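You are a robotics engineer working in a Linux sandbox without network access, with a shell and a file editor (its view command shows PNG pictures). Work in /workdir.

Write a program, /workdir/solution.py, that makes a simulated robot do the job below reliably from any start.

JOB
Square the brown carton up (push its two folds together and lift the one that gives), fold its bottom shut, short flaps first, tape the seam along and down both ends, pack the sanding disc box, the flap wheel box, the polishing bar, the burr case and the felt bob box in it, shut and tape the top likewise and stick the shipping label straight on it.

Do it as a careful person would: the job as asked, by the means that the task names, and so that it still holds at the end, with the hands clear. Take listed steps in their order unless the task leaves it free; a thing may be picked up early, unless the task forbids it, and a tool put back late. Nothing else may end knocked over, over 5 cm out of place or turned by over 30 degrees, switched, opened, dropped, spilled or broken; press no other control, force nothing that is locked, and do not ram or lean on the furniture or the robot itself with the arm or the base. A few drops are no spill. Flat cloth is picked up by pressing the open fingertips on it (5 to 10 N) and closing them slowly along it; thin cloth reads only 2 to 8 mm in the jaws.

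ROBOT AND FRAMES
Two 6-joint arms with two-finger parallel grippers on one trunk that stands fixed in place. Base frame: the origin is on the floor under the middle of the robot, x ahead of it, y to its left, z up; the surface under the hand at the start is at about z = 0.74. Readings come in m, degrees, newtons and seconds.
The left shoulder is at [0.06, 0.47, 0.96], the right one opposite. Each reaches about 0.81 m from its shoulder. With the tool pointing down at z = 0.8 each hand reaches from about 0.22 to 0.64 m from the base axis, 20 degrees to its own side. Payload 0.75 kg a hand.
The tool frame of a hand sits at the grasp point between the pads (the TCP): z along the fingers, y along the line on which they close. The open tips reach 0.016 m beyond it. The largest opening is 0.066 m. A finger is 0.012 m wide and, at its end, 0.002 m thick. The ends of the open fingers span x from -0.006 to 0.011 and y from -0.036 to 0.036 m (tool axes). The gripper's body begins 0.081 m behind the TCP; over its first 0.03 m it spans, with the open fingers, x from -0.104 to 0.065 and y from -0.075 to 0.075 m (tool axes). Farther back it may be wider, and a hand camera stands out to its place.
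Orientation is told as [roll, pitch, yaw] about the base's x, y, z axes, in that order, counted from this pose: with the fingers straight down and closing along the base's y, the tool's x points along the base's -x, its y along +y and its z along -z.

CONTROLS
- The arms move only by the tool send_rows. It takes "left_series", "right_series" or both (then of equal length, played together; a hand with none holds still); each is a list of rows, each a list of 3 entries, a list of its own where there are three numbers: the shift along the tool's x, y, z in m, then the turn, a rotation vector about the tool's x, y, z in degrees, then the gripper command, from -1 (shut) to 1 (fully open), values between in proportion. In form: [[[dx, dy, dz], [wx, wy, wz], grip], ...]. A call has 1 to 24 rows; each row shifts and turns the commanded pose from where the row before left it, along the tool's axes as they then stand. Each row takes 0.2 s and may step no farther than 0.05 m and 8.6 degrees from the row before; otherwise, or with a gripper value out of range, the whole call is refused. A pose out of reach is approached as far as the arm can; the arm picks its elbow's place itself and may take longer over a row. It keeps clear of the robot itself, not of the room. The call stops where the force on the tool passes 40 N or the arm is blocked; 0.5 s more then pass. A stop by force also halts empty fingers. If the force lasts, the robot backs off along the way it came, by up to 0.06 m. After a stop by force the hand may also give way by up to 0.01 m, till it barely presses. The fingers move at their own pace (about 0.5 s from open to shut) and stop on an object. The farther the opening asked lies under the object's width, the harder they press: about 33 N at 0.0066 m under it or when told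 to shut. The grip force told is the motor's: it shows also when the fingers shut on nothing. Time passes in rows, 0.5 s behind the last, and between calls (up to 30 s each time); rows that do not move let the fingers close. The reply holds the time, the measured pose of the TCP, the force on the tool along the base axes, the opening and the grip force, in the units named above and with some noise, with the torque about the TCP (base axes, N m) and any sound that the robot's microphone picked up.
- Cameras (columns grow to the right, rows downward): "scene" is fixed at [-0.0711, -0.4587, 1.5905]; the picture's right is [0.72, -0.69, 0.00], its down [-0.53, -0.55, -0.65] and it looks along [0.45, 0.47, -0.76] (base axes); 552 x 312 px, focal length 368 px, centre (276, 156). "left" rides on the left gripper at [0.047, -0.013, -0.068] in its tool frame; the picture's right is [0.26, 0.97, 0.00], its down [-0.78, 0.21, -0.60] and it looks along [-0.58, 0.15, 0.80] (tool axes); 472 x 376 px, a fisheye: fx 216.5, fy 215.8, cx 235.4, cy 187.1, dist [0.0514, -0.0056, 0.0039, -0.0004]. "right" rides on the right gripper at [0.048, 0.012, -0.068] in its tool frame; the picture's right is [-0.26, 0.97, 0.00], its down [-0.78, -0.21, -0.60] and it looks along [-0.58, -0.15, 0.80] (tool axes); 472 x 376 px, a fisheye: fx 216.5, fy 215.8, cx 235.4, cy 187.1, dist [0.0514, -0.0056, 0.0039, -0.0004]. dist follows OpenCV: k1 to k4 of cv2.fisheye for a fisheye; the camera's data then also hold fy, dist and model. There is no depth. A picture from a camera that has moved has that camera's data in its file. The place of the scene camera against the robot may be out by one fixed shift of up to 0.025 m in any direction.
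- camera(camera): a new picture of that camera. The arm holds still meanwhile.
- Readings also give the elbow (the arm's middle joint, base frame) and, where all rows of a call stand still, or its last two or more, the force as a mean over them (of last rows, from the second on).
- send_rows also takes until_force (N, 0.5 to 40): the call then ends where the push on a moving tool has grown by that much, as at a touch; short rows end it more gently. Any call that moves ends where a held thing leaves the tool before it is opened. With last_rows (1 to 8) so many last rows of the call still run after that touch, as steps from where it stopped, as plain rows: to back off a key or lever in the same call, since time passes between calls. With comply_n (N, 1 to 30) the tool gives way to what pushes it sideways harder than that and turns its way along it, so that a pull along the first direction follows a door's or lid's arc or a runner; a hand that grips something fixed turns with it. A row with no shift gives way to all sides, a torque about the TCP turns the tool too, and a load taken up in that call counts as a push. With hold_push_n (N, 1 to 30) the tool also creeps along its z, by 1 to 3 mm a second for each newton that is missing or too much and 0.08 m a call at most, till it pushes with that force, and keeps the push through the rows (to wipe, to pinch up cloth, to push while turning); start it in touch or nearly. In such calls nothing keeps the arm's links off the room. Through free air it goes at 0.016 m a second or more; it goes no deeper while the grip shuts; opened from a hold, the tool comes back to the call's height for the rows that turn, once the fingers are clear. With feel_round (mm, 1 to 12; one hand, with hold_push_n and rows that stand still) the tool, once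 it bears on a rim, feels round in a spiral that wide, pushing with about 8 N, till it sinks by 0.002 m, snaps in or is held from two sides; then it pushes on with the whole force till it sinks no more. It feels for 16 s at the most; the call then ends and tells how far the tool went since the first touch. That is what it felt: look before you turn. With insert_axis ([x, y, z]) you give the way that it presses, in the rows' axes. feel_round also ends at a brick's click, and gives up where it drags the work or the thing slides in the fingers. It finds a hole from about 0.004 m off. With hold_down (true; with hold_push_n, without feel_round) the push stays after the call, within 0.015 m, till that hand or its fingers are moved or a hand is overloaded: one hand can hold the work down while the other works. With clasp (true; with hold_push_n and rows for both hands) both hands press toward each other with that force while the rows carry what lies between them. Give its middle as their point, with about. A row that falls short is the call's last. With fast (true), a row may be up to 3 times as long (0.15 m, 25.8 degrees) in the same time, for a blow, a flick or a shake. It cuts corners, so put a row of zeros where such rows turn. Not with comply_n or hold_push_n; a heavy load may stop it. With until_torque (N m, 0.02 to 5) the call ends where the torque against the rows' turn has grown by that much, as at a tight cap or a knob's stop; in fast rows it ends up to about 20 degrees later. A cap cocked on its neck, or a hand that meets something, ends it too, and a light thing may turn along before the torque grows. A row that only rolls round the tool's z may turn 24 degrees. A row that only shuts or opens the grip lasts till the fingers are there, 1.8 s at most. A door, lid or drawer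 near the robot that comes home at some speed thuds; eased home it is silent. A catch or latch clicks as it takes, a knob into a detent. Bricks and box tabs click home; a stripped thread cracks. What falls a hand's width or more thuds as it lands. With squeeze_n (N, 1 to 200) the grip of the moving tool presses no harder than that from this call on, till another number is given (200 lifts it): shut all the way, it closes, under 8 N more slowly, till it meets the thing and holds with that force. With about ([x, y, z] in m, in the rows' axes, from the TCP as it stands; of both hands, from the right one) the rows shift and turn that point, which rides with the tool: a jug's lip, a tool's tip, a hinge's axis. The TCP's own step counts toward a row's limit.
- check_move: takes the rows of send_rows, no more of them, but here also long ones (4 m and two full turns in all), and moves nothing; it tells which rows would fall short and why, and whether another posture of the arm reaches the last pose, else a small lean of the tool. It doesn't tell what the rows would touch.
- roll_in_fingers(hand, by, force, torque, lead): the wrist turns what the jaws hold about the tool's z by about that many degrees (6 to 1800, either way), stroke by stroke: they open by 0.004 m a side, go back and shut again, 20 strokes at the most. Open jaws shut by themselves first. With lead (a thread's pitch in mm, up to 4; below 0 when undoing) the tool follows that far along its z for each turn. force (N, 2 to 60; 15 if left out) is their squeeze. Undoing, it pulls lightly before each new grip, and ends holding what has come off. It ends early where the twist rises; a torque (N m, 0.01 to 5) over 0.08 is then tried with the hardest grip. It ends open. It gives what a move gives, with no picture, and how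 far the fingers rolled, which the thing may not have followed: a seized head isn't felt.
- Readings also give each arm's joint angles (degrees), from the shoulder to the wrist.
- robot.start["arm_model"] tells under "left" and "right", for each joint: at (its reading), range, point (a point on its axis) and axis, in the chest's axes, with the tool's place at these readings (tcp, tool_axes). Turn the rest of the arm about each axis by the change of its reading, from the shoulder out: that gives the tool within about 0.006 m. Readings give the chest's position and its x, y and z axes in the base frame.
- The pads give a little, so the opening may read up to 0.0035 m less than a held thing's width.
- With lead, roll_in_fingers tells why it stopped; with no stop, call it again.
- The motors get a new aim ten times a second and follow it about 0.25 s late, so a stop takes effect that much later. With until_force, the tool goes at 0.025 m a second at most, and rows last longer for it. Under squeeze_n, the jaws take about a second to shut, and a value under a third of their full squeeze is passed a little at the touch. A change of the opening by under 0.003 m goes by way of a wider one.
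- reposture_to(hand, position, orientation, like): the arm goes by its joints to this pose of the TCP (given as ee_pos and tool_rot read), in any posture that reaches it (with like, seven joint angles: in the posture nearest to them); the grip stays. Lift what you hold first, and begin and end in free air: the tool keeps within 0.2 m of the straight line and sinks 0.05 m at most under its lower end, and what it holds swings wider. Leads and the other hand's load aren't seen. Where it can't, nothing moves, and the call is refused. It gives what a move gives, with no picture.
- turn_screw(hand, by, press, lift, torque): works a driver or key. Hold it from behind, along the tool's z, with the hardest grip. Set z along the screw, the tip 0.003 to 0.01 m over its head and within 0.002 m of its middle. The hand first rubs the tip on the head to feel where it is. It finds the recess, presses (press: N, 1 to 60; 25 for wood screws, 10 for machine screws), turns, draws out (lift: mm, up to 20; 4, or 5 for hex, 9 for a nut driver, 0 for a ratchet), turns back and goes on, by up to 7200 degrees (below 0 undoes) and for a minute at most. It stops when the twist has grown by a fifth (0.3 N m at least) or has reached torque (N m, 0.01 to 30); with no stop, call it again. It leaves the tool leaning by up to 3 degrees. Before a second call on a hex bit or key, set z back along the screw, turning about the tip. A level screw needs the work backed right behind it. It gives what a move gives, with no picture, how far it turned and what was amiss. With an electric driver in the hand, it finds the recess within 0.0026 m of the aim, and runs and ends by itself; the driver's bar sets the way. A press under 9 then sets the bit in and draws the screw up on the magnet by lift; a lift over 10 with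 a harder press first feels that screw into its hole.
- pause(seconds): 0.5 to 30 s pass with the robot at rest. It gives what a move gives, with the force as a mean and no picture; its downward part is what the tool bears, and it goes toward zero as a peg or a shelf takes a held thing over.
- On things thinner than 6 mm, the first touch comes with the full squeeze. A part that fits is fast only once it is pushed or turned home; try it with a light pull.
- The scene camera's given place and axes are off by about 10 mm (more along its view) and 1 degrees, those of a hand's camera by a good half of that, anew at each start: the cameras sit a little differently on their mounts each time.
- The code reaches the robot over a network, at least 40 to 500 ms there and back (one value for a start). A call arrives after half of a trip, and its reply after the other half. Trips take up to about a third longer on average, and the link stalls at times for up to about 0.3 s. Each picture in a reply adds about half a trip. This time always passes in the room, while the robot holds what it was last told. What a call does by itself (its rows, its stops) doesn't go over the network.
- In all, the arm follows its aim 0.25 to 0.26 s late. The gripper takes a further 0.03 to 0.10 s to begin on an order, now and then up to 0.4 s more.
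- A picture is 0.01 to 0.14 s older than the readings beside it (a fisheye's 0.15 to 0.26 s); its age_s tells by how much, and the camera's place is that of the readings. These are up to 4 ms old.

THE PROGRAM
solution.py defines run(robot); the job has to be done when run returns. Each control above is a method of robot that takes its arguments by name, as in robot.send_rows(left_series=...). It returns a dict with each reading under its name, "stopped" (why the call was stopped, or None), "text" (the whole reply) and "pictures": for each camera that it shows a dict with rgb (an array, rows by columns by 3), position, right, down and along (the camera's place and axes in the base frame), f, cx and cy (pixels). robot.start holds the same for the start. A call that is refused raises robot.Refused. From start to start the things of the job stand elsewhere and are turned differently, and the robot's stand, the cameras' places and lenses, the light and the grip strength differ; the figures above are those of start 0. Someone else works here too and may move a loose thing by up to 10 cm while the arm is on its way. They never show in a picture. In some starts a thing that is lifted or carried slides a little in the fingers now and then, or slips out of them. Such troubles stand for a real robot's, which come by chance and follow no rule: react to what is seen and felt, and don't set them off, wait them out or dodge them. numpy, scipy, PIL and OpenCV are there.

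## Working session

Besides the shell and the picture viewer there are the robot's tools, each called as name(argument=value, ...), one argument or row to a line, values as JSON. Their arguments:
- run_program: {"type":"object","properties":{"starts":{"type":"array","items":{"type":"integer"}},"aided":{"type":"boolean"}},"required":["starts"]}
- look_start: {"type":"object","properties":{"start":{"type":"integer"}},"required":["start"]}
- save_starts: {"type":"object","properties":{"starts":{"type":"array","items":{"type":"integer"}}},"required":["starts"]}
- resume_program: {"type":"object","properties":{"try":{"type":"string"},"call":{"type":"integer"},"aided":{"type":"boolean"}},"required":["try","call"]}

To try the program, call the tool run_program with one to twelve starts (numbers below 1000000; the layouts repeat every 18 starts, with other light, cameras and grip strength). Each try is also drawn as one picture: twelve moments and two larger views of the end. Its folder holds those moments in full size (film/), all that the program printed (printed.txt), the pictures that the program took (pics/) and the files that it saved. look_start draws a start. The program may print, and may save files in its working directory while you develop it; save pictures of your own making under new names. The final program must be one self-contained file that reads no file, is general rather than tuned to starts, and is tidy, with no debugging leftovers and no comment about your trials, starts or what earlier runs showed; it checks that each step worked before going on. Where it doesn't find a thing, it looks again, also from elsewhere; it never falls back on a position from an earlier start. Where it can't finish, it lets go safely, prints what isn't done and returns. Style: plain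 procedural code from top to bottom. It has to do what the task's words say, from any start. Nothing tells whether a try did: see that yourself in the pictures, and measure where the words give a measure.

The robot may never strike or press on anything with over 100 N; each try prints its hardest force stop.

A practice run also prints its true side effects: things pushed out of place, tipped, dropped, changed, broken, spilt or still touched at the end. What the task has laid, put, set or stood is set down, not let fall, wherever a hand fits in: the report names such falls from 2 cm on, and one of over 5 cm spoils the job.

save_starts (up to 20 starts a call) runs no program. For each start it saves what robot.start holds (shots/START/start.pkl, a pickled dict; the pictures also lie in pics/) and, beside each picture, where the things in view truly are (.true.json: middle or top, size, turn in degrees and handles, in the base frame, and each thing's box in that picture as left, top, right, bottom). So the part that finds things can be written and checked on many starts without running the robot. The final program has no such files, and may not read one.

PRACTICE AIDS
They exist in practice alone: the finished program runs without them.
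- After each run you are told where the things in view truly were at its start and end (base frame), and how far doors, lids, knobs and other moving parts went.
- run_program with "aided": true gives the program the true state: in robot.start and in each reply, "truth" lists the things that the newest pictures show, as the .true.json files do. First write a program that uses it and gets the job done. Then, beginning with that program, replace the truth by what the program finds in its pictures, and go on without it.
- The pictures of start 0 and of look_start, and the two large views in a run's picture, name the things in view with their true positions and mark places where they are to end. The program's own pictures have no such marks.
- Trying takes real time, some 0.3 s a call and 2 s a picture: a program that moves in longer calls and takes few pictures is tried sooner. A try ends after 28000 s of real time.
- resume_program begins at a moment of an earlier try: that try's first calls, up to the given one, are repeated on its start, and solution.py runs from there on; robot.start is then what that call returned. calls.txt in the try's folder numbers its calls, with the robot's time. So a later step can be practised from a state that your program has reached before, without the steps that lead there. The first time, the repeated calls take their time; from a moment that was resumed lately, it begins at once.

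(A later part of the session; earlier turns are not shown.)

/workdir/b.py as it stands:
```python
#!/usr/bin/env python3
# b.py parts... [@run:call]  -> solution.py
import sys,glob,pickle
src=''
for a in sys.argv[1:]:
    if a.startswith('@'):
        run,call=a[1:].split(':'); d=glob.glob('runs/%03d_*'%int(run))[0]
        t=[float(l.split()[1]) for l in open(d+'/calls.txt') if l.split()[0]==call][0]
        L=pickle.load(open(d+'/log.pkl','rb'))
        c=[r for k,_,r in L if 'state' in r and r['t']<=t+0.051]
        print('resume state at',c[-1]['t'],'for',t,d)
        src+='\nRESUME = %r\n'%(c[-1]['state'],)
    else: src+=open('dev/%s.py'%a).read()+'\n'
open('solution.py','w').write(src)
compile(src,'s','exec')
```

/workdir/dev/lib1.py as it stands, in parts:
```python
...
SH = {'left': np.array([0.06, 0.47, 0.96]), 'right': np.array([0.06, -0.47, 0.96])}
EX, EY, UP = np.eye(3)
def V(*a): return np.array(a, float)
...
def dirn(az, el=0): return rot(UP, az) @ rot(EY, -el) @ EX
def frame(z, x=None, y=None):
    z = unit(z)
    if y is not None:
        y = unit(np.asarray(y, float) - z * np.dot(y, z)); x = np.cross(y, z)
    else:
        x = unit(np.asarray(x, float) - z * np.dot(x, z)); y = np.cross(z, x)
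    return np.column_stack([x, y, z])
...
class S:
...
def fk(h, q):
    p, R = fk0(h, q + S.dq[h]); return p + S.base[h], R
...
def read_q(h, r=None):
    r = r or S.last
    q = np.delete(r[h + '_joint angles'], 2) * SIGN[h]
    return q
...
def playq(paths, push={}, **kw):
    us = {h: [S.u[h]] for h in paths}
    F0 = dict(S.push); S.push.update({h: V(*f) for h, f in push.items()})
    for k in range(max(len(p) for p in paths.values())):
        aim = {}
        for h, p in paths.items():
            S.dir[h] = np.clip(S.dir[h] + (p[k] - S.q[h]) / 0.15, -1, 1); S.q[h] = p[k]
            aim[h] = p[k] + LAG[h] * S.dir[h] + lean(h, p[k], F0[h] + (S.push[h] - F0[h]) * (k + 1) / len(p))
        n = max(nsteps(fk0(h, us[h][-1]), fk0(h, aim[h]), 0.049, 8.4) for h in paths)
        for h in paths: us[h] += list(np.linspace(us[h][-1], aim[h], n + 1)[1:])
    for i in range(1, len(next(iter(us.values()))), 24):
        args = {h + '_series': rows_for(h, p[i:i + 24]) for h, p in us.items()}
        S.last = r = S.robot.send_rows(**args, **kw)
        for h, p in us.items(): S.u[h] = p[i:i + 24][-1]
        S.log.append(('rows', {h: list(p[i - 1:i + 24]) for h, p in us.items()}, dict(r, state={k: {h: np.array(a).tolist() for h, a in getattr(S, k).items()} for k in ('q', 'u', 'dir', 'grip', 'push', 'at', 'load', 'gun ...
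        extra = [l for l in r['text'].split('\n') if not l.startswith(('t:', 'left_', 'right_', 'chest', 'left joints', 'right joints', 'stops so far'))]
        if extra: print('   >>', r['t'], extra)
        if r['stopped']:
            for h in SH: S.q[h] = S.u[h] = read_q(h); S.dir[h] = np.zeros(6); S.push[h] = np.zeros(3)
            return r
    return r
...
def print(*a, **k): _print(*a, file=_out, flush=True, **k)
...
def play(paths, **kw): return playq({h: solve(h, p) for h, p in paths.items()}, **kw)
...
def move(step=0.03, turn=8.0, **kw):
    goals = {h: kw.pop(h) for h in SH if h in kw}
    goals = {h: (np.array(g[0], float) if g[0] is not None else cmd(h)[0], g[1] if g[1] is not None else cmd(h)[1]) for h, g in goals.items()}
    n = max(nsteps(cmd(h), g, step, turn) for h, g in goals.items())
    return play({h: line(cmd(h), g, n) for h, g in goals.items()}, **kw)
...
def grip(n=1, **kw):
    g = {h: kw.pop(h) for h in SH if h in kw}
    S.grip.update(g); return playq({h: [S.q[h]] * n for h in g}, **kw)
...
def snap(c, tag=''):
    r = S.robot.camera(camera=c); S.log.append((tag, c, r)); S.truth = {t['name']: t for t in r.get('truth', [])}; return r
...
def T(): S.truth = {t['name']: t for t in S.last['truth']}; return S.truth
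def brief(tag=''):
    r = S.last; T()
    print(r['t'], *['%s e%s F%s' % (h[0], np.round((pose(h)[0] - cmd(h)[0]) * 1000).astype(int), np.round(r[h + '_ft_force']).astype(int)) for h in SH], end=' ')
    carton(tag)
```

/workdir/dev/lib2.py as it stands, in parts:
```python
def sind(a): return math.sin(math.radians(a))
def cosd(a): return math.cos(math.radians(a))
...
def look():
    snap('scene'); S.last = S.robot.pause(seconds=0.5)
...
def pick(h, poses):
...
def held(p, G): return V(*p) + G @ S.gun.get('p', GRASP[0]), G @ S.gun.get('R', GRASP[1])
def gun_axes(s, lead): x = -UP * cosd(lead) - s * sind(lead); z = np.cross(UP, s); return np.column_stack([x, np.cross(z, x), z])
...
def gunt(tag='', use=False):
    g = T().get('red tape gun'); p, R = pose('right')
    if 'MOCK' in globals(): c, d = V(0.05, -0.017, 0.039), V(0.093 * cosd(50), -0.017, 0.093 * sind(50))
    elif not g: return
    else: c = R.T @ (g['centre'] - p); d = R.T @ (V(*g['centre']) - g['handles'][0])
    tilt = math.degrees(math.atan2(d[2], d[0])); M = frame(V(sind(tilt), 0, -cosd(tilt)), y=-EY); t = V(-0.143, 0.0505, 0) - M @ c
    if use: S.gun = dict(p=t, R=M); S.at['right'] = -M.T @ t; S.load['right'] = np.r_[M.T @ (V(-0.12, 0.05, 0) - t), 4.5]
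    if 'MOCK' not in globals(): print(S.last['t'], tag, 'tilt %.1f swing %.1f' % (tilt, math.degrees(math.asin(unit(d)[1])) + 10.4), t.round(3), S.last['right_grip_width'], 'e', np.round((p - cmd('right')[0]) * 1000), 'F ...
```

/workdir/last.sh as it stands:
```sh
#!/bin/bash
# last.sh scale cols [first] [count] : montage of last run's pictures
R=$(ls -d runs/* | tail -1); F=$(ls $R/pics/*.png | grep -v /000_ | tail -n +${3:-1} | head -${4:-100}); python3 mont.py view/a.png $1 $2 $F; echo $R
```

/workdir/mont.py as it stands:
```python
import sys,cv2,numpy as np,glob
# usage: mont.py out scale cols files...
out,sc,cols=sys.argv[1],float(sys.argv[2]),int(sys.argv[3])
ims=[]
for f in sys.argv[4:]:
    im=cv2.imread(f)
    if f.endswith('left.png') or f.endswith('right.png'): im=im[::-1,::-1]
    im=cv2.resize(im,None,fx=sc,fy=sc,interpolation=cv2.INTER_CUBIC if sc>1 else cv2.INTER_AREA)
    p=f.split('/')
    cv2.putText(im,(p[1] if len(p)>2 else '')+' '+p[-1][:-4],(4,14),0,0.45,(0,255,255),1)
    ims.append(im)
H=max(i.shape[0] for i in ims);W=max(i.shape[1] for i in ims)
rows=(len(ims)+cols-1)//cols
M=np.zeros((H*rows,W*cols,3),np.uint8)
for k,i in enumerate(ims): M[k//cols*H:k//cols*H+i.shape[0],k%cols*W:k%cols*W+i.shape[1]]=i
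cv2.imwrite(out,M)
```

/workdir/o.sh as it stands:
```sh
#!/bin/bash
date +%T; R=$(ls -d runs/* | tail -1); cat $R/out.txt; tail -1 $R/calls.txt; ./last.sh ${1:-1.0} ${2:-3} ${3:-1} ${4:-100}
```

View /workdir/runs/019_start13/film.png

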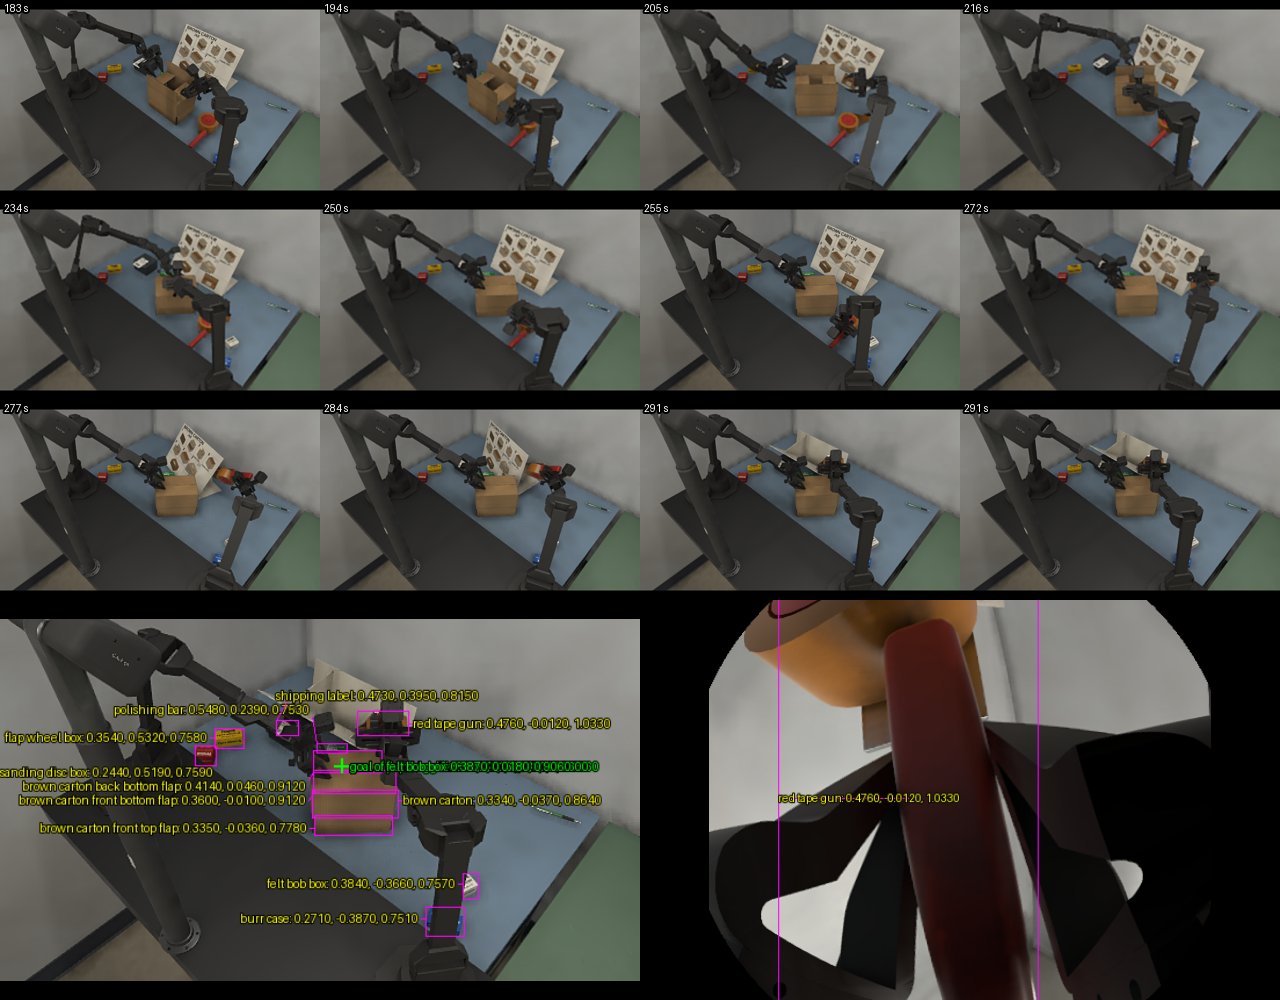

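```bash
cd /workdir && cat runs/019_start13/out.txt; python3 mont.py view/a.png 1.3 2 runs/019_start13/pics/150_right.png runs/019_start13/pics/152_right.png runs/019_start13/pics/166_left.png runs/019_start13/pics/168_left.png; python3 dev/map.py 2>&1 | tail -3; ls view
```

```text
 gun off [0.001 0.001 0.002] 0.0218 [0.29, -0.23, -0.04]
 gun off [ 0.005  0.    -0.012] 0.0218 [-0.07, 0.0, 0.0]
 r t 259.6 p [ 0.3135 -0.2316  0.811 ] e [-0.5  0.4 -3. ] r [0.3 0.2 0.2] F [0.6, 0.2, -7.3] w 0.0218 23.0 q [  44   17  120   -3   45 -135]
 gun off [-0.002  0.001 -0.044] 0.0218 [-0.01, 0.18, -0.02]
 gun off [-0.002  0.001 -0.044] 0.0218 [0.01, 0.18, -0.01]
 gun off [ 0.002 -0.    -0.045] 0.0218 [-0.43, 0.11, -0.27]
 gun off [ 0.001 -0.    -0.045] 0.0218 [-0.42, 0.15, -0.09]
 r t 276.6 p [ 0.6252 -0.2061  0.9788] e [ -2.9  -0.5 -17.3] r [-2.9  1.7  0.6] F [0.3, -1.2, -1.3] w 0.0218 23.6 q [ 17  33  96 -50 -44  82]
 gun off [-0.    -0.001 -0.044] 0.0218 [-0.51, 0.03, -0.24]
 r t 278.9 p [ 0.595  -0.1798  0.9616] e [ -2.6  -3.8 -24.5] r [-3.4  2.  -0. ] F [7.9, 0.5, -7.4] w 0.0218 23.4 q [ 22  32 102 -40 -44  72]
 gun off [ 0.001 -0.    -0.044] 0.0218 [-0.47, 0.07, -0.34]
 r t 280.3 p [ 0.587  -0.1697  0.9613] e [ -7.    2.8 -24.8] r [-3.4  1.8  1. ] F [6.0, 1.2, -8.1] w 0.0218 22.8 q [ 23  32 103 -39 -45  72]
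280.3 l e[-1  1 -3] F[-3  5 22] r e[ -7   3 -25] F[ 6  1 -8]  bbf=90 fbf=90 lbf=90 lw=90 rbf=90 [([0.334, -0.037, 0.864], -44.0, 90)]
 gun off [ 0.    -0.001 -0.045] 0.0218 [-0.29, -0.04, -0.02]
 r t 283.3 p [ 0.5818 -0.1598  1.0163] e [ -4.8   5.6 -23.2] r [-3.1  1.2  1. ] F [2.3, -1.8, -7.9] w 0.0218 22.7 q [ 24  25 102 -42 -39  72]
 gun off [ 0.001 -0.    -0.043] 0.0218 [-0.02, 0.0, -0.03]
 r t 285.7 p [ 0.497  -0.0774  1.0778] e [  0.1   1.4 -39.2] r [-4.1  3.1  0.3] F [7.5, 4.2, -7.0] w 0.0218 22.5 q [ 41  14 104 -19 -22  16]
 gun off [ 0.002  0.    -0.043] 0.0218 [-0.07, 0.14, 0.01]
 r t 289.8 p [ 0.4398 -0.0249  1.085 ] e [ -4.2   2.9 -32. ] r [-3.7  2.4  0.5] F [-3.0, -3.7, -4.0] w 0.0218 23.3 q [ 52  13 104  10 -22 -10]
289.8 l e[-1  1 -3] F[-1  4 21] r e[ -4   3 -32] F[-3 -4 -4]  bbf=90 fbf=90 lbf=90 lw=90 rbf=90 [([0.334, -0.037, 0.864], -44.0, 90)]
[{'name': 'brown carton', 'centre': [0.334, -0.037, 0.864], 'size': [0.22, 0.096, 0.004], 'yaw': -44.0, 'tilt': 90, 'foot_top_z': [0.816, 0.912]}, {'name': 'sanding disc box', 'centre': [0.244, 0.519, 0.759], 'size': [0.056, 0.056, 0.038], 'yaw': 133.0, 'tilt': 0, 'foot_top_z': [0.74, 0.778]}, {'name': 'brown carton inside', 'top': [0.387, 0.018, 0.906], 'size': [0.208, 0.138], 'yaw': -44.0}, {'name': 'flap wheel box', 'centre': [0.354, 0.532, 0.758], 'size': [0.09, 0.046, 0.036], 'yaw': -36.0, 'tilt': 0, 'foot_top_z': [0.74, 0.776]}, {'name': 'polishing bar', 'centre': [0.548, 0.239, 0.753], 'size': [0.1, 0.036, 0.026], 'yaw': 131.0, 'tilt': 0, 'foot_top_z': [0.74, 0.766]}, {'name': 'burr case', 'centre': [0.271, -0.387, 0.751], 'size': [0.08, 0.045, 0.022], 'yaw': 114.0, 'tilt': 0, 'foot_top_z': [0.74, 0.762]}, {'name': 'felt bob box', 'centre': [0.384, -0.366, 0.757], 'size': [0.054, 0.044, 0.034], 'yaw': -19.0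, 'tilt': 0, 'foot_top_z': [0.74, 0.774]}, {'name': 'shipping label', 'centre': [0.473, 0.395, 0.815], 'size': [0.06, 0.09, 0.0], 'yaw': -90.0, 'tilt': 0, 'foot_top_z': [0.814, 0.816]}, {'name': 'brown carton left bottom flap', 'centre': [0.334, 0.069, 0.908], 'handles': [[0.372, 0.066, 0.908]], 'moves': 'turns', 'axis': [0.69, 0.72, 0.0], 'pivot': [0.306, 0.096, 0.908], 'now': 90.0, 'shut_open': [90.0, 0.0]}, {'name': 'brown carton back bottom flap', 'centre': [0.414, 0.046, 0.912], 'handles': [[0.419, 0.0, 0.912]], 'moves': 'turns', 'axis': [0.72, -0.69, 0.0], 'pivot': [0.44, 0.074, 0.912], 'now': 90.3, 'shut_open': [90.0, 0.0]}, {'name': 'brown carton left wall', 'centre': [0.306, 0.096, 0.864], 'moves': 'turns', 'axis': [0.0, 0.0, 1.0], 'pivot': [0.36, 0.149, 0.864], 'now': 90.0, 'shut_open': [90.0, 0.0]}, {'name': 'brown carton front bottom flap', 'centre': [0.36, -0.01, 0.912], 'handles': [[0.355, 0.037, 0.912]], 'moves': 'turns', 'axis': [-0.72, 0.69, 0.0], 'pivot': [0.334, -0.037, 0.912], 'now': 90.3, 'shut_open': [90.0, 0.0]}, {'name': 'red tape gun', 'centre': [0.476, -0.012, 1.033], 'size': [0.307, 0.125, 0.058], 'yaw': 45.0, 'tilt': 130, 'foot_top_z': [0.895, 1.17], 'handles': [[0.421, -0.042, 1.104]]}, {'name': 'brown carton back wall', 'centre': [0.44, 0.074, 0.864], 'moves': 'turns', 'axis': [0.0, 0.0, 1.0], 'pivot': [0.518, -0.004, 0.864], 'now': 90.0, 'shut_open': [90.0, 0.0]}, {'name': 'brown carton left top flap', 'centre': [0.306, 0.096, 0.781], 'handles': [[0.306, 0.096, 0.752]], 'moves': 'turns', 'axis': [-0.69, -0.72, 0.0], 'pivot': [0.306, 0.096, 0.82], 'now': -0.1, 'shut_open': [90.0, 0.0]}, {'name': 'brown carton front top flap', 'centre': [0.335, -0.036, 0.778], 'handles': [[0.335, -0.035, 0.748]], 'moves': 'turns', 'axis': [0.72, -0.69, 0.0],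 'pivot': [0.334, -0.037, 0.816], 'now': 2.3, 'shut_open': [90.0, 0.0]}]
a.png
scenes0.png
scenes1.png
```

```bash
cd /workdir && cat > dev/s1.py <<'EOF'
import os,sys,pickle
os.chdir('/tmp'); MOCK=1
exec(open('/workdir/dev/lib1.py').read()); exec(open('/workdir/dev/lib2.py').read()); print=_print
L=pickle.load(open('/workdir/runs/019_start13/log.pkl','rb'))
for k,_,r in L:
    g={t['name']:t for t in r.get('truth',[])}.get('red tape gun')
    if g and 'right_joint angles' in r:
        p,R=fk('right',read_q('right',r)); c=R.T@(g['centre']-p); d=R.T@(V(*g['centre'])-g['handles'][0])
        tilt=math.degrees(math.atan2(d[2],d[0])); M=frame(V(sind(tilt),0,-cosd(tilt)),y=-EY); t=V(-0.143,0.0505,0)-M@c
        print(r['t'],round(tilt),t,p[2].round(3))
S.dq={h:np.zeros(6) for h in SH}; S.base={h:np.zeros(3) for h in SH}
for tilt in (0,35,50):
  M=frame(V(sind(tilt),0,-cosd(tilt)),y=-EY); S.gun=dict(p=V(-0.195,0.0335,0),R=M)
  for top in (0.915,):
    for cx,cy in [(0.33,-0.05),(0.33,0),(0.38,-0.05),(0.38,0),(0.43,-0.05),(0.43,0),(0.43,-0.1)]:
        res=[]
        for az in range(110,200,5):
            s=dirn(az); c=V(cx,cy,top)
            d=[]
            for a,z,l in [(-0.14,-0.045,-12),(-0.125,0,-10),(-0.11,0.012,0),(0,0.012,20),(0.11,0.012,40),(0.125,-0.01,48),(0.125,-0.05,48)]:
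                p,R=held(c+s*a+UP*z,gun_axes(s,l)); d.append(np.linalg.norm(p-0.1997*R[:,2]-SH['right']))
            res.append((max(d),az,np.round(d,2)))
        print(tilt,top,cx,cy,min(res,key=lambda x:x[0]))
EOF
python3 dev/s1.py; cat dev/map.py | head -40
```

```text
251.4 1 [-0.191   0.0368  0.0551] 0.824
253.3 0 [-0.1927  0.0321 -0.0062] 0.763
255.1 0 [-0.1932  0.0326 -0.0074] 0.762
259.6 14 [-0.1964  0.0331 -0.0073] 0.811
263.0 50 [-0.2022  0.0328 -0.0118] 0.961
272.3 49 [-0.2049  0.0353 -0.0103] 1.001
275.0 49 [-0.2059  0.0339 -0.0121] 1.019
276.6 49 [-0.2053  0.0339 -0.0121] 0.979
278.9 48 [-0.2039  0.0347 -0.0111] 0.962
280.3 48 [-0.2046  0.0336 -0.0123] 0.961
283.3 48 [-0.2046  0.0344 -0.0106] 1.016
285.7 44 [-0.2046  0.0336 -0.008 ] 1.078
289.8 44 [-0.2054  0.0332 -0.0081] 1.085
0 0.915 0.33 -0.05 (np.float64(0.3948165144919542), 150, array([0.39, 0.39, 0.38, 0.34, 0.38, 0.39, 0.38]))
0 0.915 0.33 0 (np.float64(0.4348603029493177), 150, array([0.41, 0.42, 0.4 , 0.38, 0.43, 0.43, 0.43]))
0 0.915 0.38 -0.05 (np.float64(0.41576024853083393), 145, array([0.41, 0.42, 0.4 , 0.37, 0.4 , 0.41, 0.4 ]))
0 0.915 0.38 0 (np.float64(0.4578458692724189), 150, array([0.46, 0.46, 0.44, 0.4 , 0.43, 0.43, 0.43]))
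0 0.915 0.43 -0.05 (np.float64(0.44085442703892547), 140, array([0.44, 0.44, 0.42, 0.4 , 0.43, 0.44, 0.43]))
0 0.915 0.43 0 (np.float64(0.4782836238171791), 145, array([0.48, 0.48, 0.46, 0.43, 0.46, 0.46, 0.46]))
0 0.915 0.43 -0.1 (np.float64(0.4195481967606518), 135, array([0.4 , 0.4 , 0.39, 0.36, 0.41, 0.42, 0.41]))
35 0.915 0.33 -0.05 (np.float64(0.4888884608979068), 150, array([0.47, 0.48, 0.47, 0.43, 0.48, 0.49, 0.48]))
35 0.915 0.33 0 (np.float64(0.5222441381775319), 155, array([0.51, 0.52, 0.5 , 0.46, 0.5 , 0.51, 0.49]))
35 0.915 0.38 -0.05 (np.float64(0.5106862211039324), 145, array([0.49, 0.5 , 0.49, 0.46, 0.5 , 0.51, 0.5 ]))
35 0.915 0.38 0 (np.float64(0.5401369725151507), 150, array([0.53, 0.54, 0.52, 0.49, 0.52, 0.53, 0.52]))
35 0.915 0.43 -0.05 (np.float64(0.5385163142847802), 140, array([0.51, 0.52, 0.51, 0.48, 0.53, 0.54, 0.53]))
35 0.915 0.43 0 (np.float64(0.5592120900304187), 145, array([0.55, 0.56, 0.54, 0.51, 0.55, 0.56, 0.54]))
35 0.915 0.43 -0.1 (np.float64(0.5086186864866987), 140, array([0.5 , 0.51, 0.49, 0.45, 0.49, 0.49, 0.48]))
50 0.915 0.33 -0.05 (np.float64(0.540447159148118), 150, array([0.52, 0.53, 0.51, 0.48, 0.53, 0.54, 0.53]))
50 0.915 0.33 0 (np.float64(0.5697793035389156), 155, array([0.56, 0.57, 0.55, 0.51, 0.55, 0.56, 0.54]))
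50 0.915 0.38 -0.05 (np.float64(0.562185823260006), 145, array([0.54, 0.55, 0.53, 0.51, 0.55, 0.56, 0.55]))
50 0.915 0.38 0 (np.float64(0.5877957957692297), 150, array([0.58, 0.59, 0.57, 0.54, 0.57, 0.58, 0.57]))
50 0.915 0.43 -0.05 (np.float64(0.5890914110883477), 145, array([0.58, 0.59, 0.57, 0.53, 0.56, 0.56, 0.55]))
50 0.915 0.43 0 (np.float64(0.6070303016813093), 145, array([0.6 , 0.61, 0.59, 0.56, 0.6 , 0.61, 0.59]))
50 0.915 0.43 -0.1 (np.float64(0.5561220268829373), 140, array([0.55, 0.56, 0.54, 0.5 , 0.54, 0.54, 0.53]))
import json,pickle,numpy as np,cv2,sys
sys.path.insert(0,'dev')
ims=[]
S=400
for s in range(18):
    st=pickle.load(open(f'shots/{s}/start.pkl','rb'))
    c=st['pictures']['scene']
    ys=0.7-np.arange(500)/S; xs=0.95-np.arange(330)/S
    X,Y=np.meshgrid(xs,ys,indexing='ij')
    P=np.stack([X,Y,X*0+0.74],-1)-np.array(c['position'])
    d=P@np.array(c['along'])
    u=c['cx']+c['f']*(P@np.array(c['right']))/d; v=c['cy']+c['f']*(P@np.array(c['down']))/d
    im=cv2.remap(np.ascontiguousarray(c['rgb'][...,::-1]),u.astype('f4'),v.astype('f4'),cv2.INTER_LINEAR)
    T={}
    for k in('scene','left','right'):
        try:
            for t in json.load(open(f'shots/{s}/pics/000_{k}.true.json'))['things']: T[t['name']]=t
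        except Exception: pass
    px=lambda p:(int((0.7-p[1])*S),int((0.95-p[0])*S))
    for n,t in T.items():
        if 'size' in t and 'centre' in t:
            a=np.radians(t['yaw']);ex=np.array([np.cos(a),np.sin(a)]);ey=np.array([-ex[1],ex[0]]);c0=np.array(t['centre'][:2]);sx,sy=t['size'][:2]
            if n=='brown carton': c0=c0+ex*0.075;sx,sy=0.37,0.248
            cv2.polylines(im,[np.array([px(c0+ex*i*sx/2+ey*j*sy/2) for i,j in((1,1),(1,-1),(-1,-1),(-1,1))])],True,(0,255,255),1)
    for x in(0.2,0.4,0.6,0.8):
        for y in(-0.4,-0.2,0,0.2,0.4,0.6): cv2.drawMarker(im,px((x,y)),(255,255,255) if (x,y)!=(0.4,0) else (0,0,255),0,6)
    cv2.putText(im,str(s),(4,16),0,0.6,(0,255,0),2)
    ims.append(im)
cv2.imwrite('view/a.png',np.vstack([np.hstack(ims[i:i+3]) for i in range(0,18,3)]))
```

```bash
cd /workdir && cat > dev/e10.py <<'EOF'
def main():
    c, u = V(0.387, 0.019, 0.864), dirn(-44); v = np.cross(UP, u)
    roller = V(0.506, -0.2655, 0.770); G = np.eye(3)
    move(right=held(roller + UP * 0.06, G))
    move(right=held(roller, G), step=0.015); grip(right=-1, n=3); look(); gunt()
    move(right=held(roller + UP * 0.1 + EX * 0.02, G), step=0.01); gunt()
    move(right=held(roller + UP * 0.24 + EX * 0.05, G), step=0.015); gunt(use=True); snap('right')
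    move(right=(V(0.42, -0.2, 1.1), frame(dirn(38, -40), x=-UP))); gunt()
    move(right=(V(0.44, -0.18, 1.15), frame(dirn(38, 0), x=-UP))); gunt()
    move(right=(V(0.44, -0.18, 1.15), frame(dirn(38, 25), x=-UP)), turn=4); gunt(use=True); snap('right')
    def at(a, z, lead): return held(c + u * a + UP * z, gun_axes(-u, lead))
    pick('right', [at(0.16, 0.06, -15), at(0.1225, 0.01, -15), at(0.1, 0.06, 0), at(-0.11, 0.06, 50), at(-0.125, 0, 50)])
    move(right=at(0.16, 0.06, -15)); gunt(use=True)
    move(right=at(0.135, 0.0, -15), step=0.01); gunt(); snap('right')
    move(right=at(0.1235, 0.0, -15), step=0.002, push={'right': -3 * u}); gunt(); brief()
    move(right=at(0.1235, 0.048, -15), step=0.005); gunt(); snap('scene')
    play({'right': [at(0.1135 + 0.01 * cosd(k), 0.050 + 0.01 * sind(k), -15 + k * 15 / 90) for k in range(15, 91, 15)]}, push={'right': -4 * UP}); gunt(); snap('left')
    move(right=at(0.03, 0.061, 0), step=0.006); gunt(); brief(); snap('left'); snap('scene'); snap('right')
    print([t['name'] for t in S.log[-1][2]['truth']])
EOF
./b.py lib1 lib2 e10 @18:110; ./dry.py 18:110
```

```text
resume state at 250.0 for 250.0 runs/018_start13
Traceback (most recent call last):
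  File "/workdir/solution.py", line 136, in run
    try: main()
         ~~~~^^
  File "/workdir/solution.py", line 268, in main
    pick('right', [at(0.16, 0.06, -15), at(0.1225, 0.01, -15), at(0.1, 0.06, 0), at(-0.11, 0.06, 50), at(-0.125, 0, 50)])
    ~~~~^^^^^^^^^^^^^^^^^^^^^^^^^^^^^^^^^^^^^^^^^^^^^^^^^^^^^^^^^^^^^^^^^^^^^^^^^^^^^^^^^^^^^^^^^^^^^^^^^^^^^^^^^^^^^^^^^
  File "/workdir/solution.py", line 168, in pick
    if best is None: raise RuntimeError(errs)
                     ^^^^^^^^^^^^^^^^^^^^^^^^
RuntimeError: ['out of reach right [0.3244 0.0978 1.0997]', 'limit right [ 0.519  -0.0901  1.0962] [  36.5112   25.5173   56.3765 -169.1399  -60.7468  172.362 ]']

 time 20.5
```

```bash
cd /workdir && sed -i '/^    pick(/d' dev/e10.py && sed -i 's/c, d = V(0.05, -0.017, 0.039), V(0.093 \* cosd(50), -0.017, 0.093 \* sind(50))/c, d = V(0.058, -0.017, 0.012), V(0.093 * cosd(20), -0.017, 0.093 * sind(20))/' dev/lib2.py && ./b.py lib1 lib2 e10 @18:110; ./dry.py 18:110
```

```text
resume state at 250.0 for 250.0 runs/018_start13
Traceback (most recent call last):
  File "/workdir/solution.py", line 136, in run
    try: main()
         ~~~~^^
  File "/workdir/solution.py", line 273, in main
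    move(right=at(0.03, 0.061, 0), step=0.006); gunt(); brief(); snap('left'); snap('scene'); snap('right')
    ~~~~^^^^^^^^^^^^^^^^^^^^^^^^^^^^^^^^^^^^^^
  File "/workdir/solution.py", line 114, in move
    return play({h: line(cmd(h), g, n) for h, g in goals.items()}, **kw)
  File "/workdir/solution.py", line 108, in play
    def play(paths, **kw): return playq({h: solve(h, p) for h, p in paths.items()}, **kw)
                                            ~~~~~^^^^^^
  File "/workdir/solution.py", line 106, in solve
    q = ik(h, p, R, q); out.append(q)
  File "/workdir/solution.py", line 44, in ik
    if (q < QLO).any() or (q > QHI).any(): raise RuntimeError('limit %s %s %s' % (h, p, q))
                                           ^^^^^^^^^^^^^^^^^^^^^^^^^^^^^^^^^^^^^^^^^^^^^^^^
RuntimeError: limit right [ 0.4815 -0.0604  1.1259] [  44.3368   10.1656   89.4986 -172.4238  -11.4603  171.0227]

 time 32.4
```

resume_program(
  try="018_start13",
  call=110,
  aided=true,
)

```text
start 13: the program ran to its end; ended at 282 s after 18 calls; force stops 0; side effects: to carton back bottom is still touched; to carton front bottom is still touched; to gun is still touched; picture: runs/020_start13/film.png
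truly, at the start (base frame, m): brown carton middle [0.345, 0.15, 0.742], turned -90.0 degrees; sanding disc box middle [0.244, 0.519, 0.759], turned 133.0 degrees; brown carton inside top [0.303, 0.15, 0.818], turned -90.0 degrees; flap wheel box middle [0.354, 0.532, 0.758], turned -36.0 degrees; polishing bar middle [0.556, 0.234, 0.753], turned 130.0 degrees; burr case middle [0.271, -0.387, 0.751], turned 114.0 degrees; felt bob box middle [0.384, -0.366, 0.757], turned -19.0 degrees; shipping label middle [0.473, 0.395, 0.815], turned -90.0 degrees; brown carton back wall middle [0.345, 0.0, 0.751], turned to 178.0 degrees (shut 90.0, open 0.0); brown carton back top flap middle [0.431, 0.0, 0.751], turned to 0.0 degrees (shut 90.0, open 0.0); brown carton back bottom flap middle [0.259, 0.0, 0.751], turned to 0.0 degrees (shut 90.0, open 0.0); brown carton front top flap middle [0.431, 0.15, 0.742], turned to 0.0 degrees (shut 90.0, open 0.0); brown carton left wall middle [0.345, 0.185, 0.748], turned to 2.0 degrees (shut 90.0, open 0.0); brown carton front bottom flap middle [0.259, 0.15, 0.742], turned to 0.0 degrees (shut 90.0, open 0.0); brown carton left top flap middle [0.428, 0.185, 0.748], turned to 0.0 degrees (shut 90.0, open 0.0); red tape gun middle [0.363, -0.215, 0.769], turned 0.0 degrees
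truly, at the end (base frame, m): brown carton middle [0.334, -0.037, 0.864], turned -44.0 degrees; sanding disc box middle [0.244, 0.519, 0.759], turned 133.0 degrees; brown carton inside top [0.387, 0.018, 0.906], turned -44.0 degrees; flap wheel box middle [0.354, 0.532, 0.758], turned -36.0 degrees; polishing bar middle [0.556, 0.234, 0.753], turned 130.0 degrees; burr case middle [0.271, -0.387, 0.751], turned 114.0 degrees; felt bob box middle [0.384, -0.366, 0.757], turned -19.0 degrees; shipping label middle [0.473, 0.395, 0.815], turned -90.0 degrees; brown carton left bottom flap middle [0.334, 0.07, 0.908], turned to 90.0 degrees (shut 90.0, open 0.0); brown carton back bottom flap middle [0.414, 0.046, 0.912], turned to 90.3 degrees (shut 90.0, open 0.0); brown carton left wall middle [0.306, 0.096, 0.864], turned to 90.0 degrees (shut 90.0, open 0.0); brown carton front bottom flap middle [0.36, -0.009, 0.912], turned to 90.3 degrees (shut 90.0, open 0.0); red tape gun middle [0.448, -0.202, 0.974], turned -165.0 degrees; brown carton back wall middle [0.44, 0.074, 0.864], turned to 90.0 degrees (shut 90.0, open 0.0); brown carton right bottom flap middle [0.44, -0.033, 0.908], turned to 90.0 degrees (shut 90.0, open 0.0); brown carton left top flap middle [0.306, 0.096, 0.781], turned to -0.1 degrees (shut 90.0, open 0.0)
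truly, parts that move: brown carton back wall turns from 90 (shut) to 0 (open) degrees: 178 at the start, 90 to 178 on the way, 90 at the end; brown carton back top flap turns from 90 (shut) to 0 (open) degrees: 0 at the start, 0 to 0 on the way, 0 at the end; brown carton back bottom flap turns from 90 (shut) to 0 (open) degrees: 0 at the start, 0 to 90.3 on the way, 90.3 at the end; brown carton front top flap turns from 90 (shut) to 0 (open) degrees: 0 at the start, 0 to 0 on the way, 0 at the end; brown carton left wall turns from 90 (shut) to 0 (open) degrees: 2 at the start, 2 to 90 on the way, 90 at the end; brown carton front bottom flap turns from 90 (shut) to 0 (open) degrees: 0 at the start, 0 to 90.3 on the way, 90.3 at the end; brown carton left top flap turns from 90 (shut) to 0 (open) degrees: 0 at the start, -0.1 to 0 on the way, -0.1 at the end; brown carton left bottom flap turns from 90 (shut) to 0 (open) degrees: 90 at the start, 90 to 90 on the way, 90 at the end
```

```bash
cd /workdir && ./o.sh 1.2 3
```

```text
23:31:44
256.8  tilt -0.4 swing -0.8 [-0.193  0.032 -0.008] 0.0218 e [-1. -2. -3.] F [-1.9, -2.2, 4.2]
259.8  tilt 29.3 swing -0.0 [-0.199  0.032 -0.008] 0.0219 e [-1. -0. -4.] F [0.5, 1.8, -6.7]
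262.6  tilt 49.4 swing 0.5 [-0.203  0.033 -0.011] 0.0218 e [-1. -1. -6.] F [1.0, 0.8, -7.8]
267.6  tilt 48.6 swing 0.0 [-0.204  0.034 -0.009] 0.0218 e [-2. -3.  5.] F [2.0, 0.2, -6.1]
   >> 269.5 ["right hand out of reach, approached as far as the arm can: row 4 (row 4: the arm can't take that pose from this posture; short by 0.007 m and 2.0 degrees)"]
269.5  tilt 49.0 swing 0.1 [-0.203  0.035 -0.008] 0.0218 e [-10.  -9. -17.] F [2.8, 1.8, -2.5]
   >> 270.5 ["right hand out of reach, approached as far as the arm can: row 1 (row 1: the arm can't take that pose from this posture; short by 0.001 m and 3.0 degrees)"]
270.5  tilt 48.5 swing 0.4 [-0.203  0.035 -0.008] 0.0218 e [-10.  -9. -16.] F [2.3, 0.9, -3.0]
274.1  tilt 51.2 swing -0.2 [-0.192  0.035 -0.012] 0.0218 e [-42. -58. -76.] F [-3.9, -1.5, -4.2]
276.6  tilt 48.7 swing 0.9 [-0.205  0.035 -0.01 ] 0.0218 e [-72. -76. -68.] F [8.9, 5.1, -3.0]
279.1  tilt 49.0 swing 0.6 [-0.204  0.034 -0.01 ] 0.0218 e [-77. -68. -64.] F [9.5, 4.4, -2.2]
279.1 l e[-1  1 -3] F[-3  4 22] r e[-77 -68 -64] F[10  4 -2]  bbf=90 fbf=90 lbf=90 lw=90 rbf=90 [([0.334, -0.037, 0.864], -44.0, 90)]
281.9  tilt 49.5 swing 0.4 [-0.204  0.034 -0.01 ] 0.0218 e [-60. -56. -71.] F [-9.0, -5.1, -7.1]
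Traceback (most recent call last):
  File "solution.py", line 136, in run
    try: main()
         ~~~~^^
  File "solution.py", line 272, in main
    play({'right': [at(0.1135 + 0.01 * cosd(k), 0.050 + 0.01 * sind(k), -15 + k * 15 / 90) for k in range(15, 91, 15)]}, push={'right': -4 * UP}); gunt(); snap('left')
    ~~~~^^^^^^^^^^^^^^^^^^^^^^^^^^^^^^^^^^^^^^^^^^^^^^^^^^^^^^^^^^^^^^^^^^^^^^^^^^^^^^^^^^^^^^^^^^^^^^^^^^^^^^^^^^^^^^^^^^^^^^^^^^^^^^^^^^^^^^^^^
  File "solution.py", line 108, in play
    def play(paths, **kw): return playq({h: solve(h, p) for h, p in paths.items()}, **kw)
                                            ~~~~~^^^^^^
  File "solution.py", line 106, in solve
    q = ik(h, p, R, q); out.append(q)
  File "solution.py", line 44, in ik
    if (q < QLO).any() or (q > QHI).any(): raise RuntimeError('limit %s %s %s' % (h, p, q))
                                           ^^^^^^^^^^^^^^^^^^^^^^^^^^^^^^^^^^^^^^^^^^^^^^^^
RuntimeError: limit right [ 0.5255 -0.0978  1.1069] [  35.3402   27.4171   50.6697 -169.0545  -65.9273  172.254 ]

128 282.2 s camera
runs/020_start13
```

View /workdir/view/a.png

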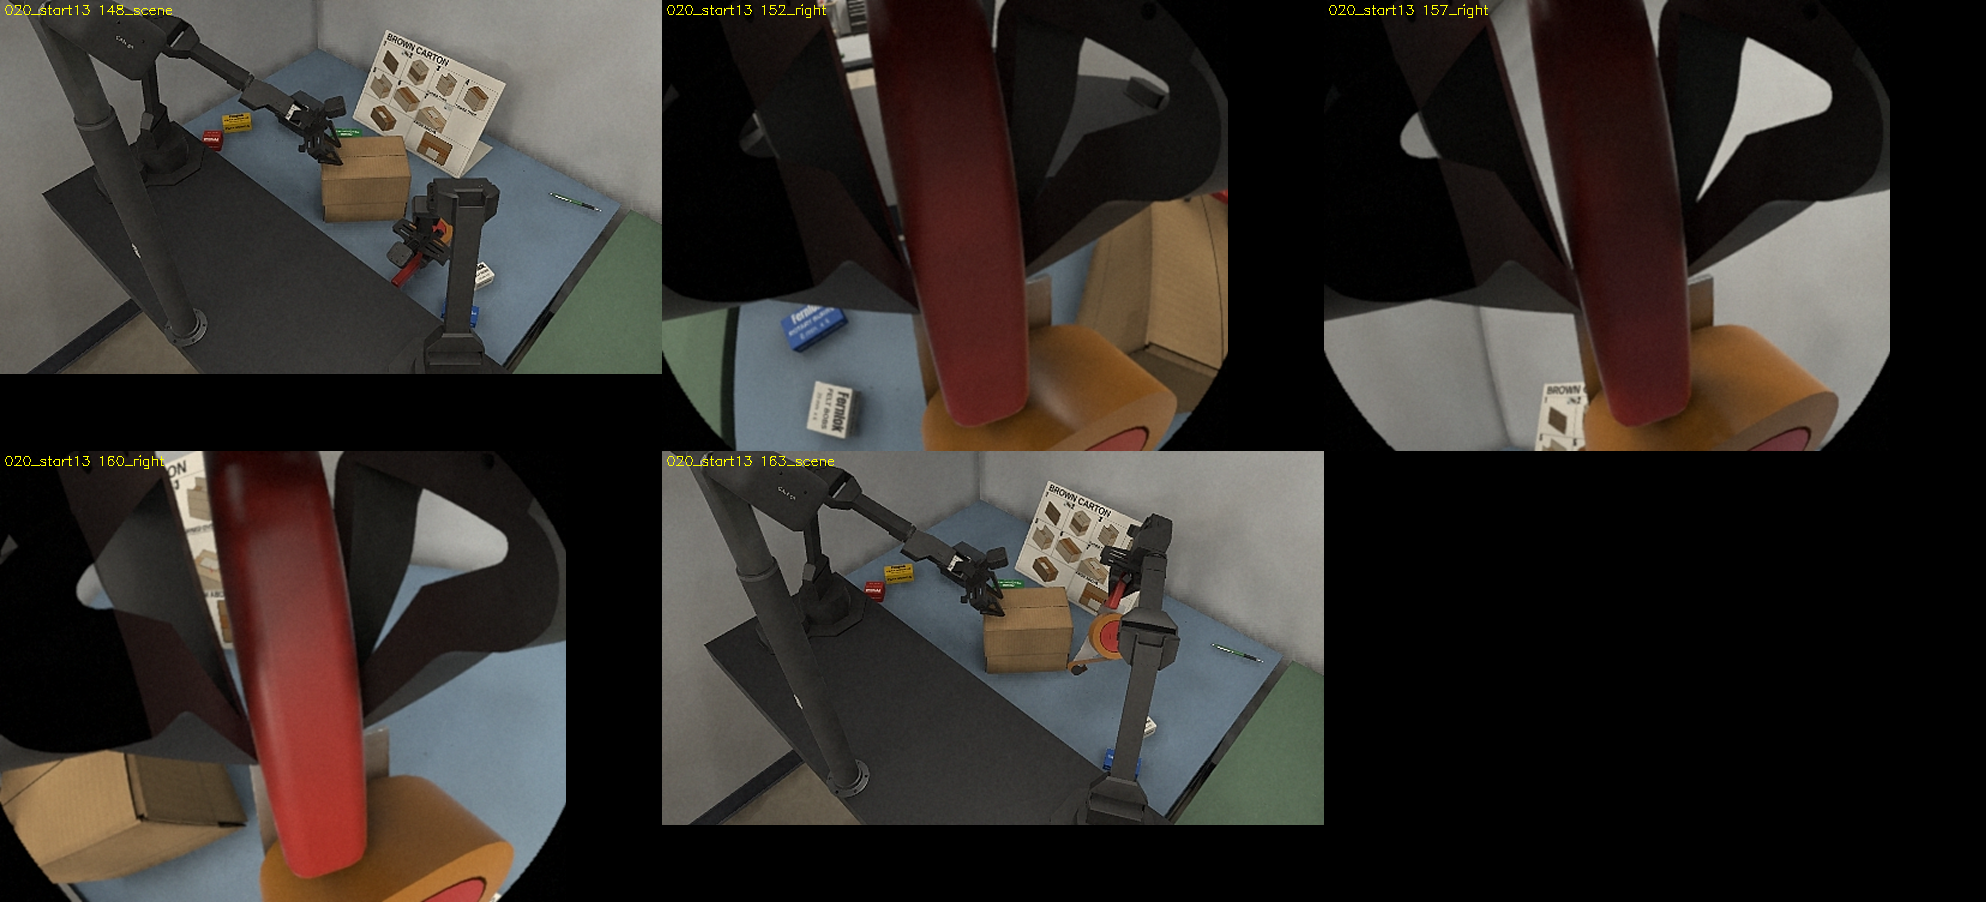

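```bash
cd /workdir && python3 - <<'EOF'
s=open('dev/lib1.py').read()
s=s.replace("        if r['stopped']:\n","        if 'out of reach' in r['text']: raise RuntimeError('short')\n        if r['stopped']:\n")
open('dev/lib1.py','w').write(s)
s=open('dev/lib2.py').read()
s=s.replace("c, d = V(0.058, -0.017, 0.012), V(0.093 * cosd(20), -0.017, 0.093 * sind(20))","c, d = V(0.047, -0.017, 0.039), V(0.093 * cosd(49), -0.017, 0.093 * sind(49))")
open('dev/lib2.py','w').write(s)
EOF
cat > dev/e10.py <<'EOF'
def main():
    c, u = V(0.387, 0.019, 0.864), dirn(-44); v = np.cross(UP, u)
    roller = V(0.506, -0.2655, 0.770) + EX * 0.008; G = np.eye(3)
    move(right=held(roller + UP * 0.06, G))
    move(right=held(roller, G), step=0.015); grip(right=-1, n=3); look(); gunt()
    move(right=held(roller + UP * 0.1 + EX * 0.02, G), step=0.01); gunt()
    move(right=held(roller + UP * 0.24 + EX * 0.05, G), step=0.015); gunt(use=True)
    def at(a, z, lead): return held(c + u * a + UP * z, gun_axes(-u, lead))
    move(right=(V(0.38, -0.2, 1.05), None))
    move(right=at(0.17, 0.02, 0)); gunt(use=True)
    move(right=at(0.135, 0.0, -6), step=0.01); gunt(); snap('right')
    move(right=at(0.1235, 0.0, -6), step=0.002, push={'right': -3 * u}); gunt(); brief()
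    move(right=at(0.1235, 0.048, -3), step=0.005); gunt(); snap('scene')
    play({'right': [at(0.1135 + 0.01 * cosd(k), 0.050 + 0.01 * sind(k), -3 + k * 10 / 90) for k in range(15, 91, 15)]}, push={'right': -4 * UP}); gunt(); snap('left')
    move(right=at(0.03, 0.061, 7), step=0.006); gunt(); brief(); snap('left'); snap('scene'); snap('right')
    print([t['name'] for t in S.log[-1][2]['truth']])
EOF
./b.py lib1 lib2 e10 @18:110; ./dry.py 18:110
```

```text
resume state at 250.0 for 250.0 runs/018_start13
['brown carton', 'sanding disc box', 'brown carton inside', 'flap wheel box', 'polishing bar', 'burr case', 'felt bob box', 'shipping label', 'brown carton left bottom flap', 'brown carton back bottom flap', 'brown carton left wall', 'brown carton front bottom flap', 'brown carton back wall', 'red tape gun', 'brown carton right bottom flap', 'brown carton left top flap']
 time 29.7
```

resume_program(
  try="018_start13",
  call=110,
  aided=true,
)

```text
start 13: the program ran to its end; ended at 284 s after 20 calls; force stops 0; side effects: to carton back bottom is still touched; to carton front bottom is still touched; to gun is still touched; picture: runs/021_start13/film.png
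truly, at the start (base frame, m): brown carton middle [0.345, 0.15, 0.742], turned -90.0 degrees; sanding disc box middle [0.244, 0.519, 0.759], turned 133.0 degrees; brown carton inside top [0.303, 0.15, 0.818], turned -90.0 degrees; flap wheel box middle [0.354, 0.532, 0.758], turned -36.0 degrees; polishing bar middle [0.556, 0.234, 0.753], turned 130.0 degrees; burr case middle [0.271, -0.387, 0.751], turned 114.0 degrees; felt bob box middle [0.384, -0.366, 0.757], turned -19.0 degrees; shipping label middle [0.473, 0.395, 0.815], turned -90.0 degrees; brown carton back wall middle [0.345, 0.0, 0.751], turned to 178.0 degrees (shut 90.0, open 0.0); brown carton back top flap middle [0.431, 0.0, 0.751], turned to 0.0 degrees (shut 90.0, open 0.0); brown carton back bottom flap middle [0.259, 0.0, 0.751], turned to 0.0 degrees (shut 90.0, open 0.0); brown carton front top flap middle [0.431, 0.15, 0.742], turned to 0.0 degrees (shut 90.0, open 0.0); brown carton left wall middle [0.345, 0.185, 0.748], turned to 2.0 degrees (shut 90.0, open 0.0); brown carton front bottom flap middle [0.259, 0.15, 0.742], turned to 0.0 degrees (shut 90.0, open 0.0); brown carton left top flap middle [0.428, 0.185, 0.748], turned to 0.0 degrees (shut 90.0, open 0.0); red tape gun middle [0.363, -0.215, 0.769], turned 0.0 degrees
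truly, at the end (base frame, m): brown carton middle [0.334, -0.037, 0.864], turned -44.0 degrees; sanding disc box middle [0.244, 0.519, 0.759], turned 133.0 degrees; brown carton inside top [0.387, 0.018, 0.906], turned -44.0 degrees; flap wheel box middle [0.354, 0.532, 0.758], turned -36.0 degrees; polishing bar middle [0.556, 0.234, 0.753], turned 130.0 degrees; burr case middle [0.271, -0.387, 0.751], turned 114.0 degrees; felt bob box middle [0.384, -0.366, 0.757], turned -19.0 degrees; shipping label middle [0.473, 0.395, 0.815], turned -90.0 degrees; brown carton left bottom flap middle [0.334, 0.07, 0.908], turned to 90.0 degrees (shut 90.0, open 0.0); brown carton back bottom flap middle [0.414, 0.046, 0.912], turned to 90.3 degrees (shut 90.0, open 0.0); brown carton left wall middle [0.306, 0.096, 0.864], turned to 90.0 degrees (shut 90.0, open 0.0); brown carton front bottom flap middle [0.36, -0.009, 0.912], turned to 90.3 degrees (shut 90.0, open 0.0); red tape gun middle [0.435, -0.023, 1.072], turned -44.0 degrees; brown carton back wall middle [0.44, 0.074, 0.864], turned to 90.0 degrees (shut 90.0, open 0.0); brown carton left top flap middle [0.306, 0.096, 0.781], turned to -0.1 degrees (shut 90.0, open 0.0); brown carton front top flap middle [0.335, -0.036, 0.778], turned to 2.2 degrees (shut 90.0, open 0.0)
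truly, parts that move: brown carton back wall turns from 90 (shut) to 0 (open) degrees: 178 at the start, 90 to 178 on the way, 90 at the end; brown carton back top flap turns from 90 (shut) to 0 (open) degrees: 0 at the start, 0 to 0 on the way, 0 at the end; brown carton back bottom flap turns from 90 (shut) to 0 (open) degrees: 0 at the start, 0 to 90.3 on the way, 90.3 at the end; brown carton front top flap turns from 90 (shut) to 0 (open) degrees: 0 at the start, 0 to 2.2 on the way, 2.2 at the end; brown carton left wall turns from 90 (shut) to 0 (open) degrees: 2 at the start, 2 to 90 on the way, 90 at the end; brown carton front bottom flap turns from 90 (shut) to 0 (open) degrees: 0 at the start, 0 to 90.3 on the way, 90.3 at the end; brown carton left top flap turns from 90 (shut) to 0 (open) degrees: 0 at the start, -0.1 to 0 on the way, -0.1 at the end; brown carton left bottom flap turns from 90 (shut) to 0 (open) degrees: 90 at the start, 90 to 90 on the way, 90 at the end
```

```bash
cd /workdir && ./o.sh 1.2 3 2
```

```text
23:34:11
256.8  tilt -0.4 swing 0.1 [-0.186  0.033 -0.007] 0.0217 e [-2. -0. -2.] F [-3.4, -2.3, 6.4]
259.8  tilt -0.3 swing 0.0 [-0.188  0.033 -0.007] 0.0218 e [-2. -1. -5.] F [0.7, 1.5, -7.2]
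262.6  tilt 1.2 swing -0.3 [-0.19   0.032 -0.006] 0.0218 e [-2. -1. -8.] F [0.6, 0.4, -7.6]
268.4  tilt 46.8 swing 0.3 [-0.199  0.034 -0.012] 0.0219 e [-1. -0.  6.] F [-4.5, -3.6, -5.0]
270.7  tilt 47.2 swing 0.4 [-0.197  0.034 -0.01 ] 0.0218 e [-1. -1.  6.] F [-5.7, -4.5, -6.5]
273.1  tilt 46.9 swing -1.0 [-0.197  0.032 -0.01 ] 0.022 e [-1. -1. -0.] F [10.1, 2.4, -2.5]
273.1 l e[-1  1 -3] F[-2  5 22] r e[-1 -1  0] F[10  2 -2]  bbf=90 fbf=90 lbf=90 lw=90 rbf=90 [([0.334, -0.037, 0.864], -44.0, 90)]
276.2  tilt 47.3 swing -0.9 [-0.197  0.032 -0.009] 0.022 e [-2.  2.  4.] F [-3.2, -4.4, -5.1]
278.6  tilt 47.4 swing -0.4 [-0.197  0.032 -0.009] 0.0218 e [ 1. -1. -7.] F [5.7, 3.7, -4.3]
   >> 282.7 ['heard: rip']
282.7  tilt 47.7 swing -0.5 [-0.197  0.032 -0.008] 0.0218 e [-1. -0. -4.] F [-2.5, -3.9, -3.6]
282.7 l e[-1  1 -3] F[-2  3 22] r e[-1  0 -4] F[-2 -4 -4]  bbf=90 fbf=90 lbf=90 lw=90 rbf=90 [([0.334, -0.037, 0.864], -44.0, 90)]
['brown carton', 'sanding disc box', 'brown carton inside', 'flap wheel box', 'polishing bar', 'burr case', 'felt bob box', 'shipping label', 'brown carton left bottom flap', 'brown carton back bottom flap', 'brown carton left wall', 'brown carton front bottom flap', 'red tape gun', 'brown carton back wall', 'brown carton left top flap', 'brown carton front top flap']
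130 283.9 s camera
runs/021_start13
```

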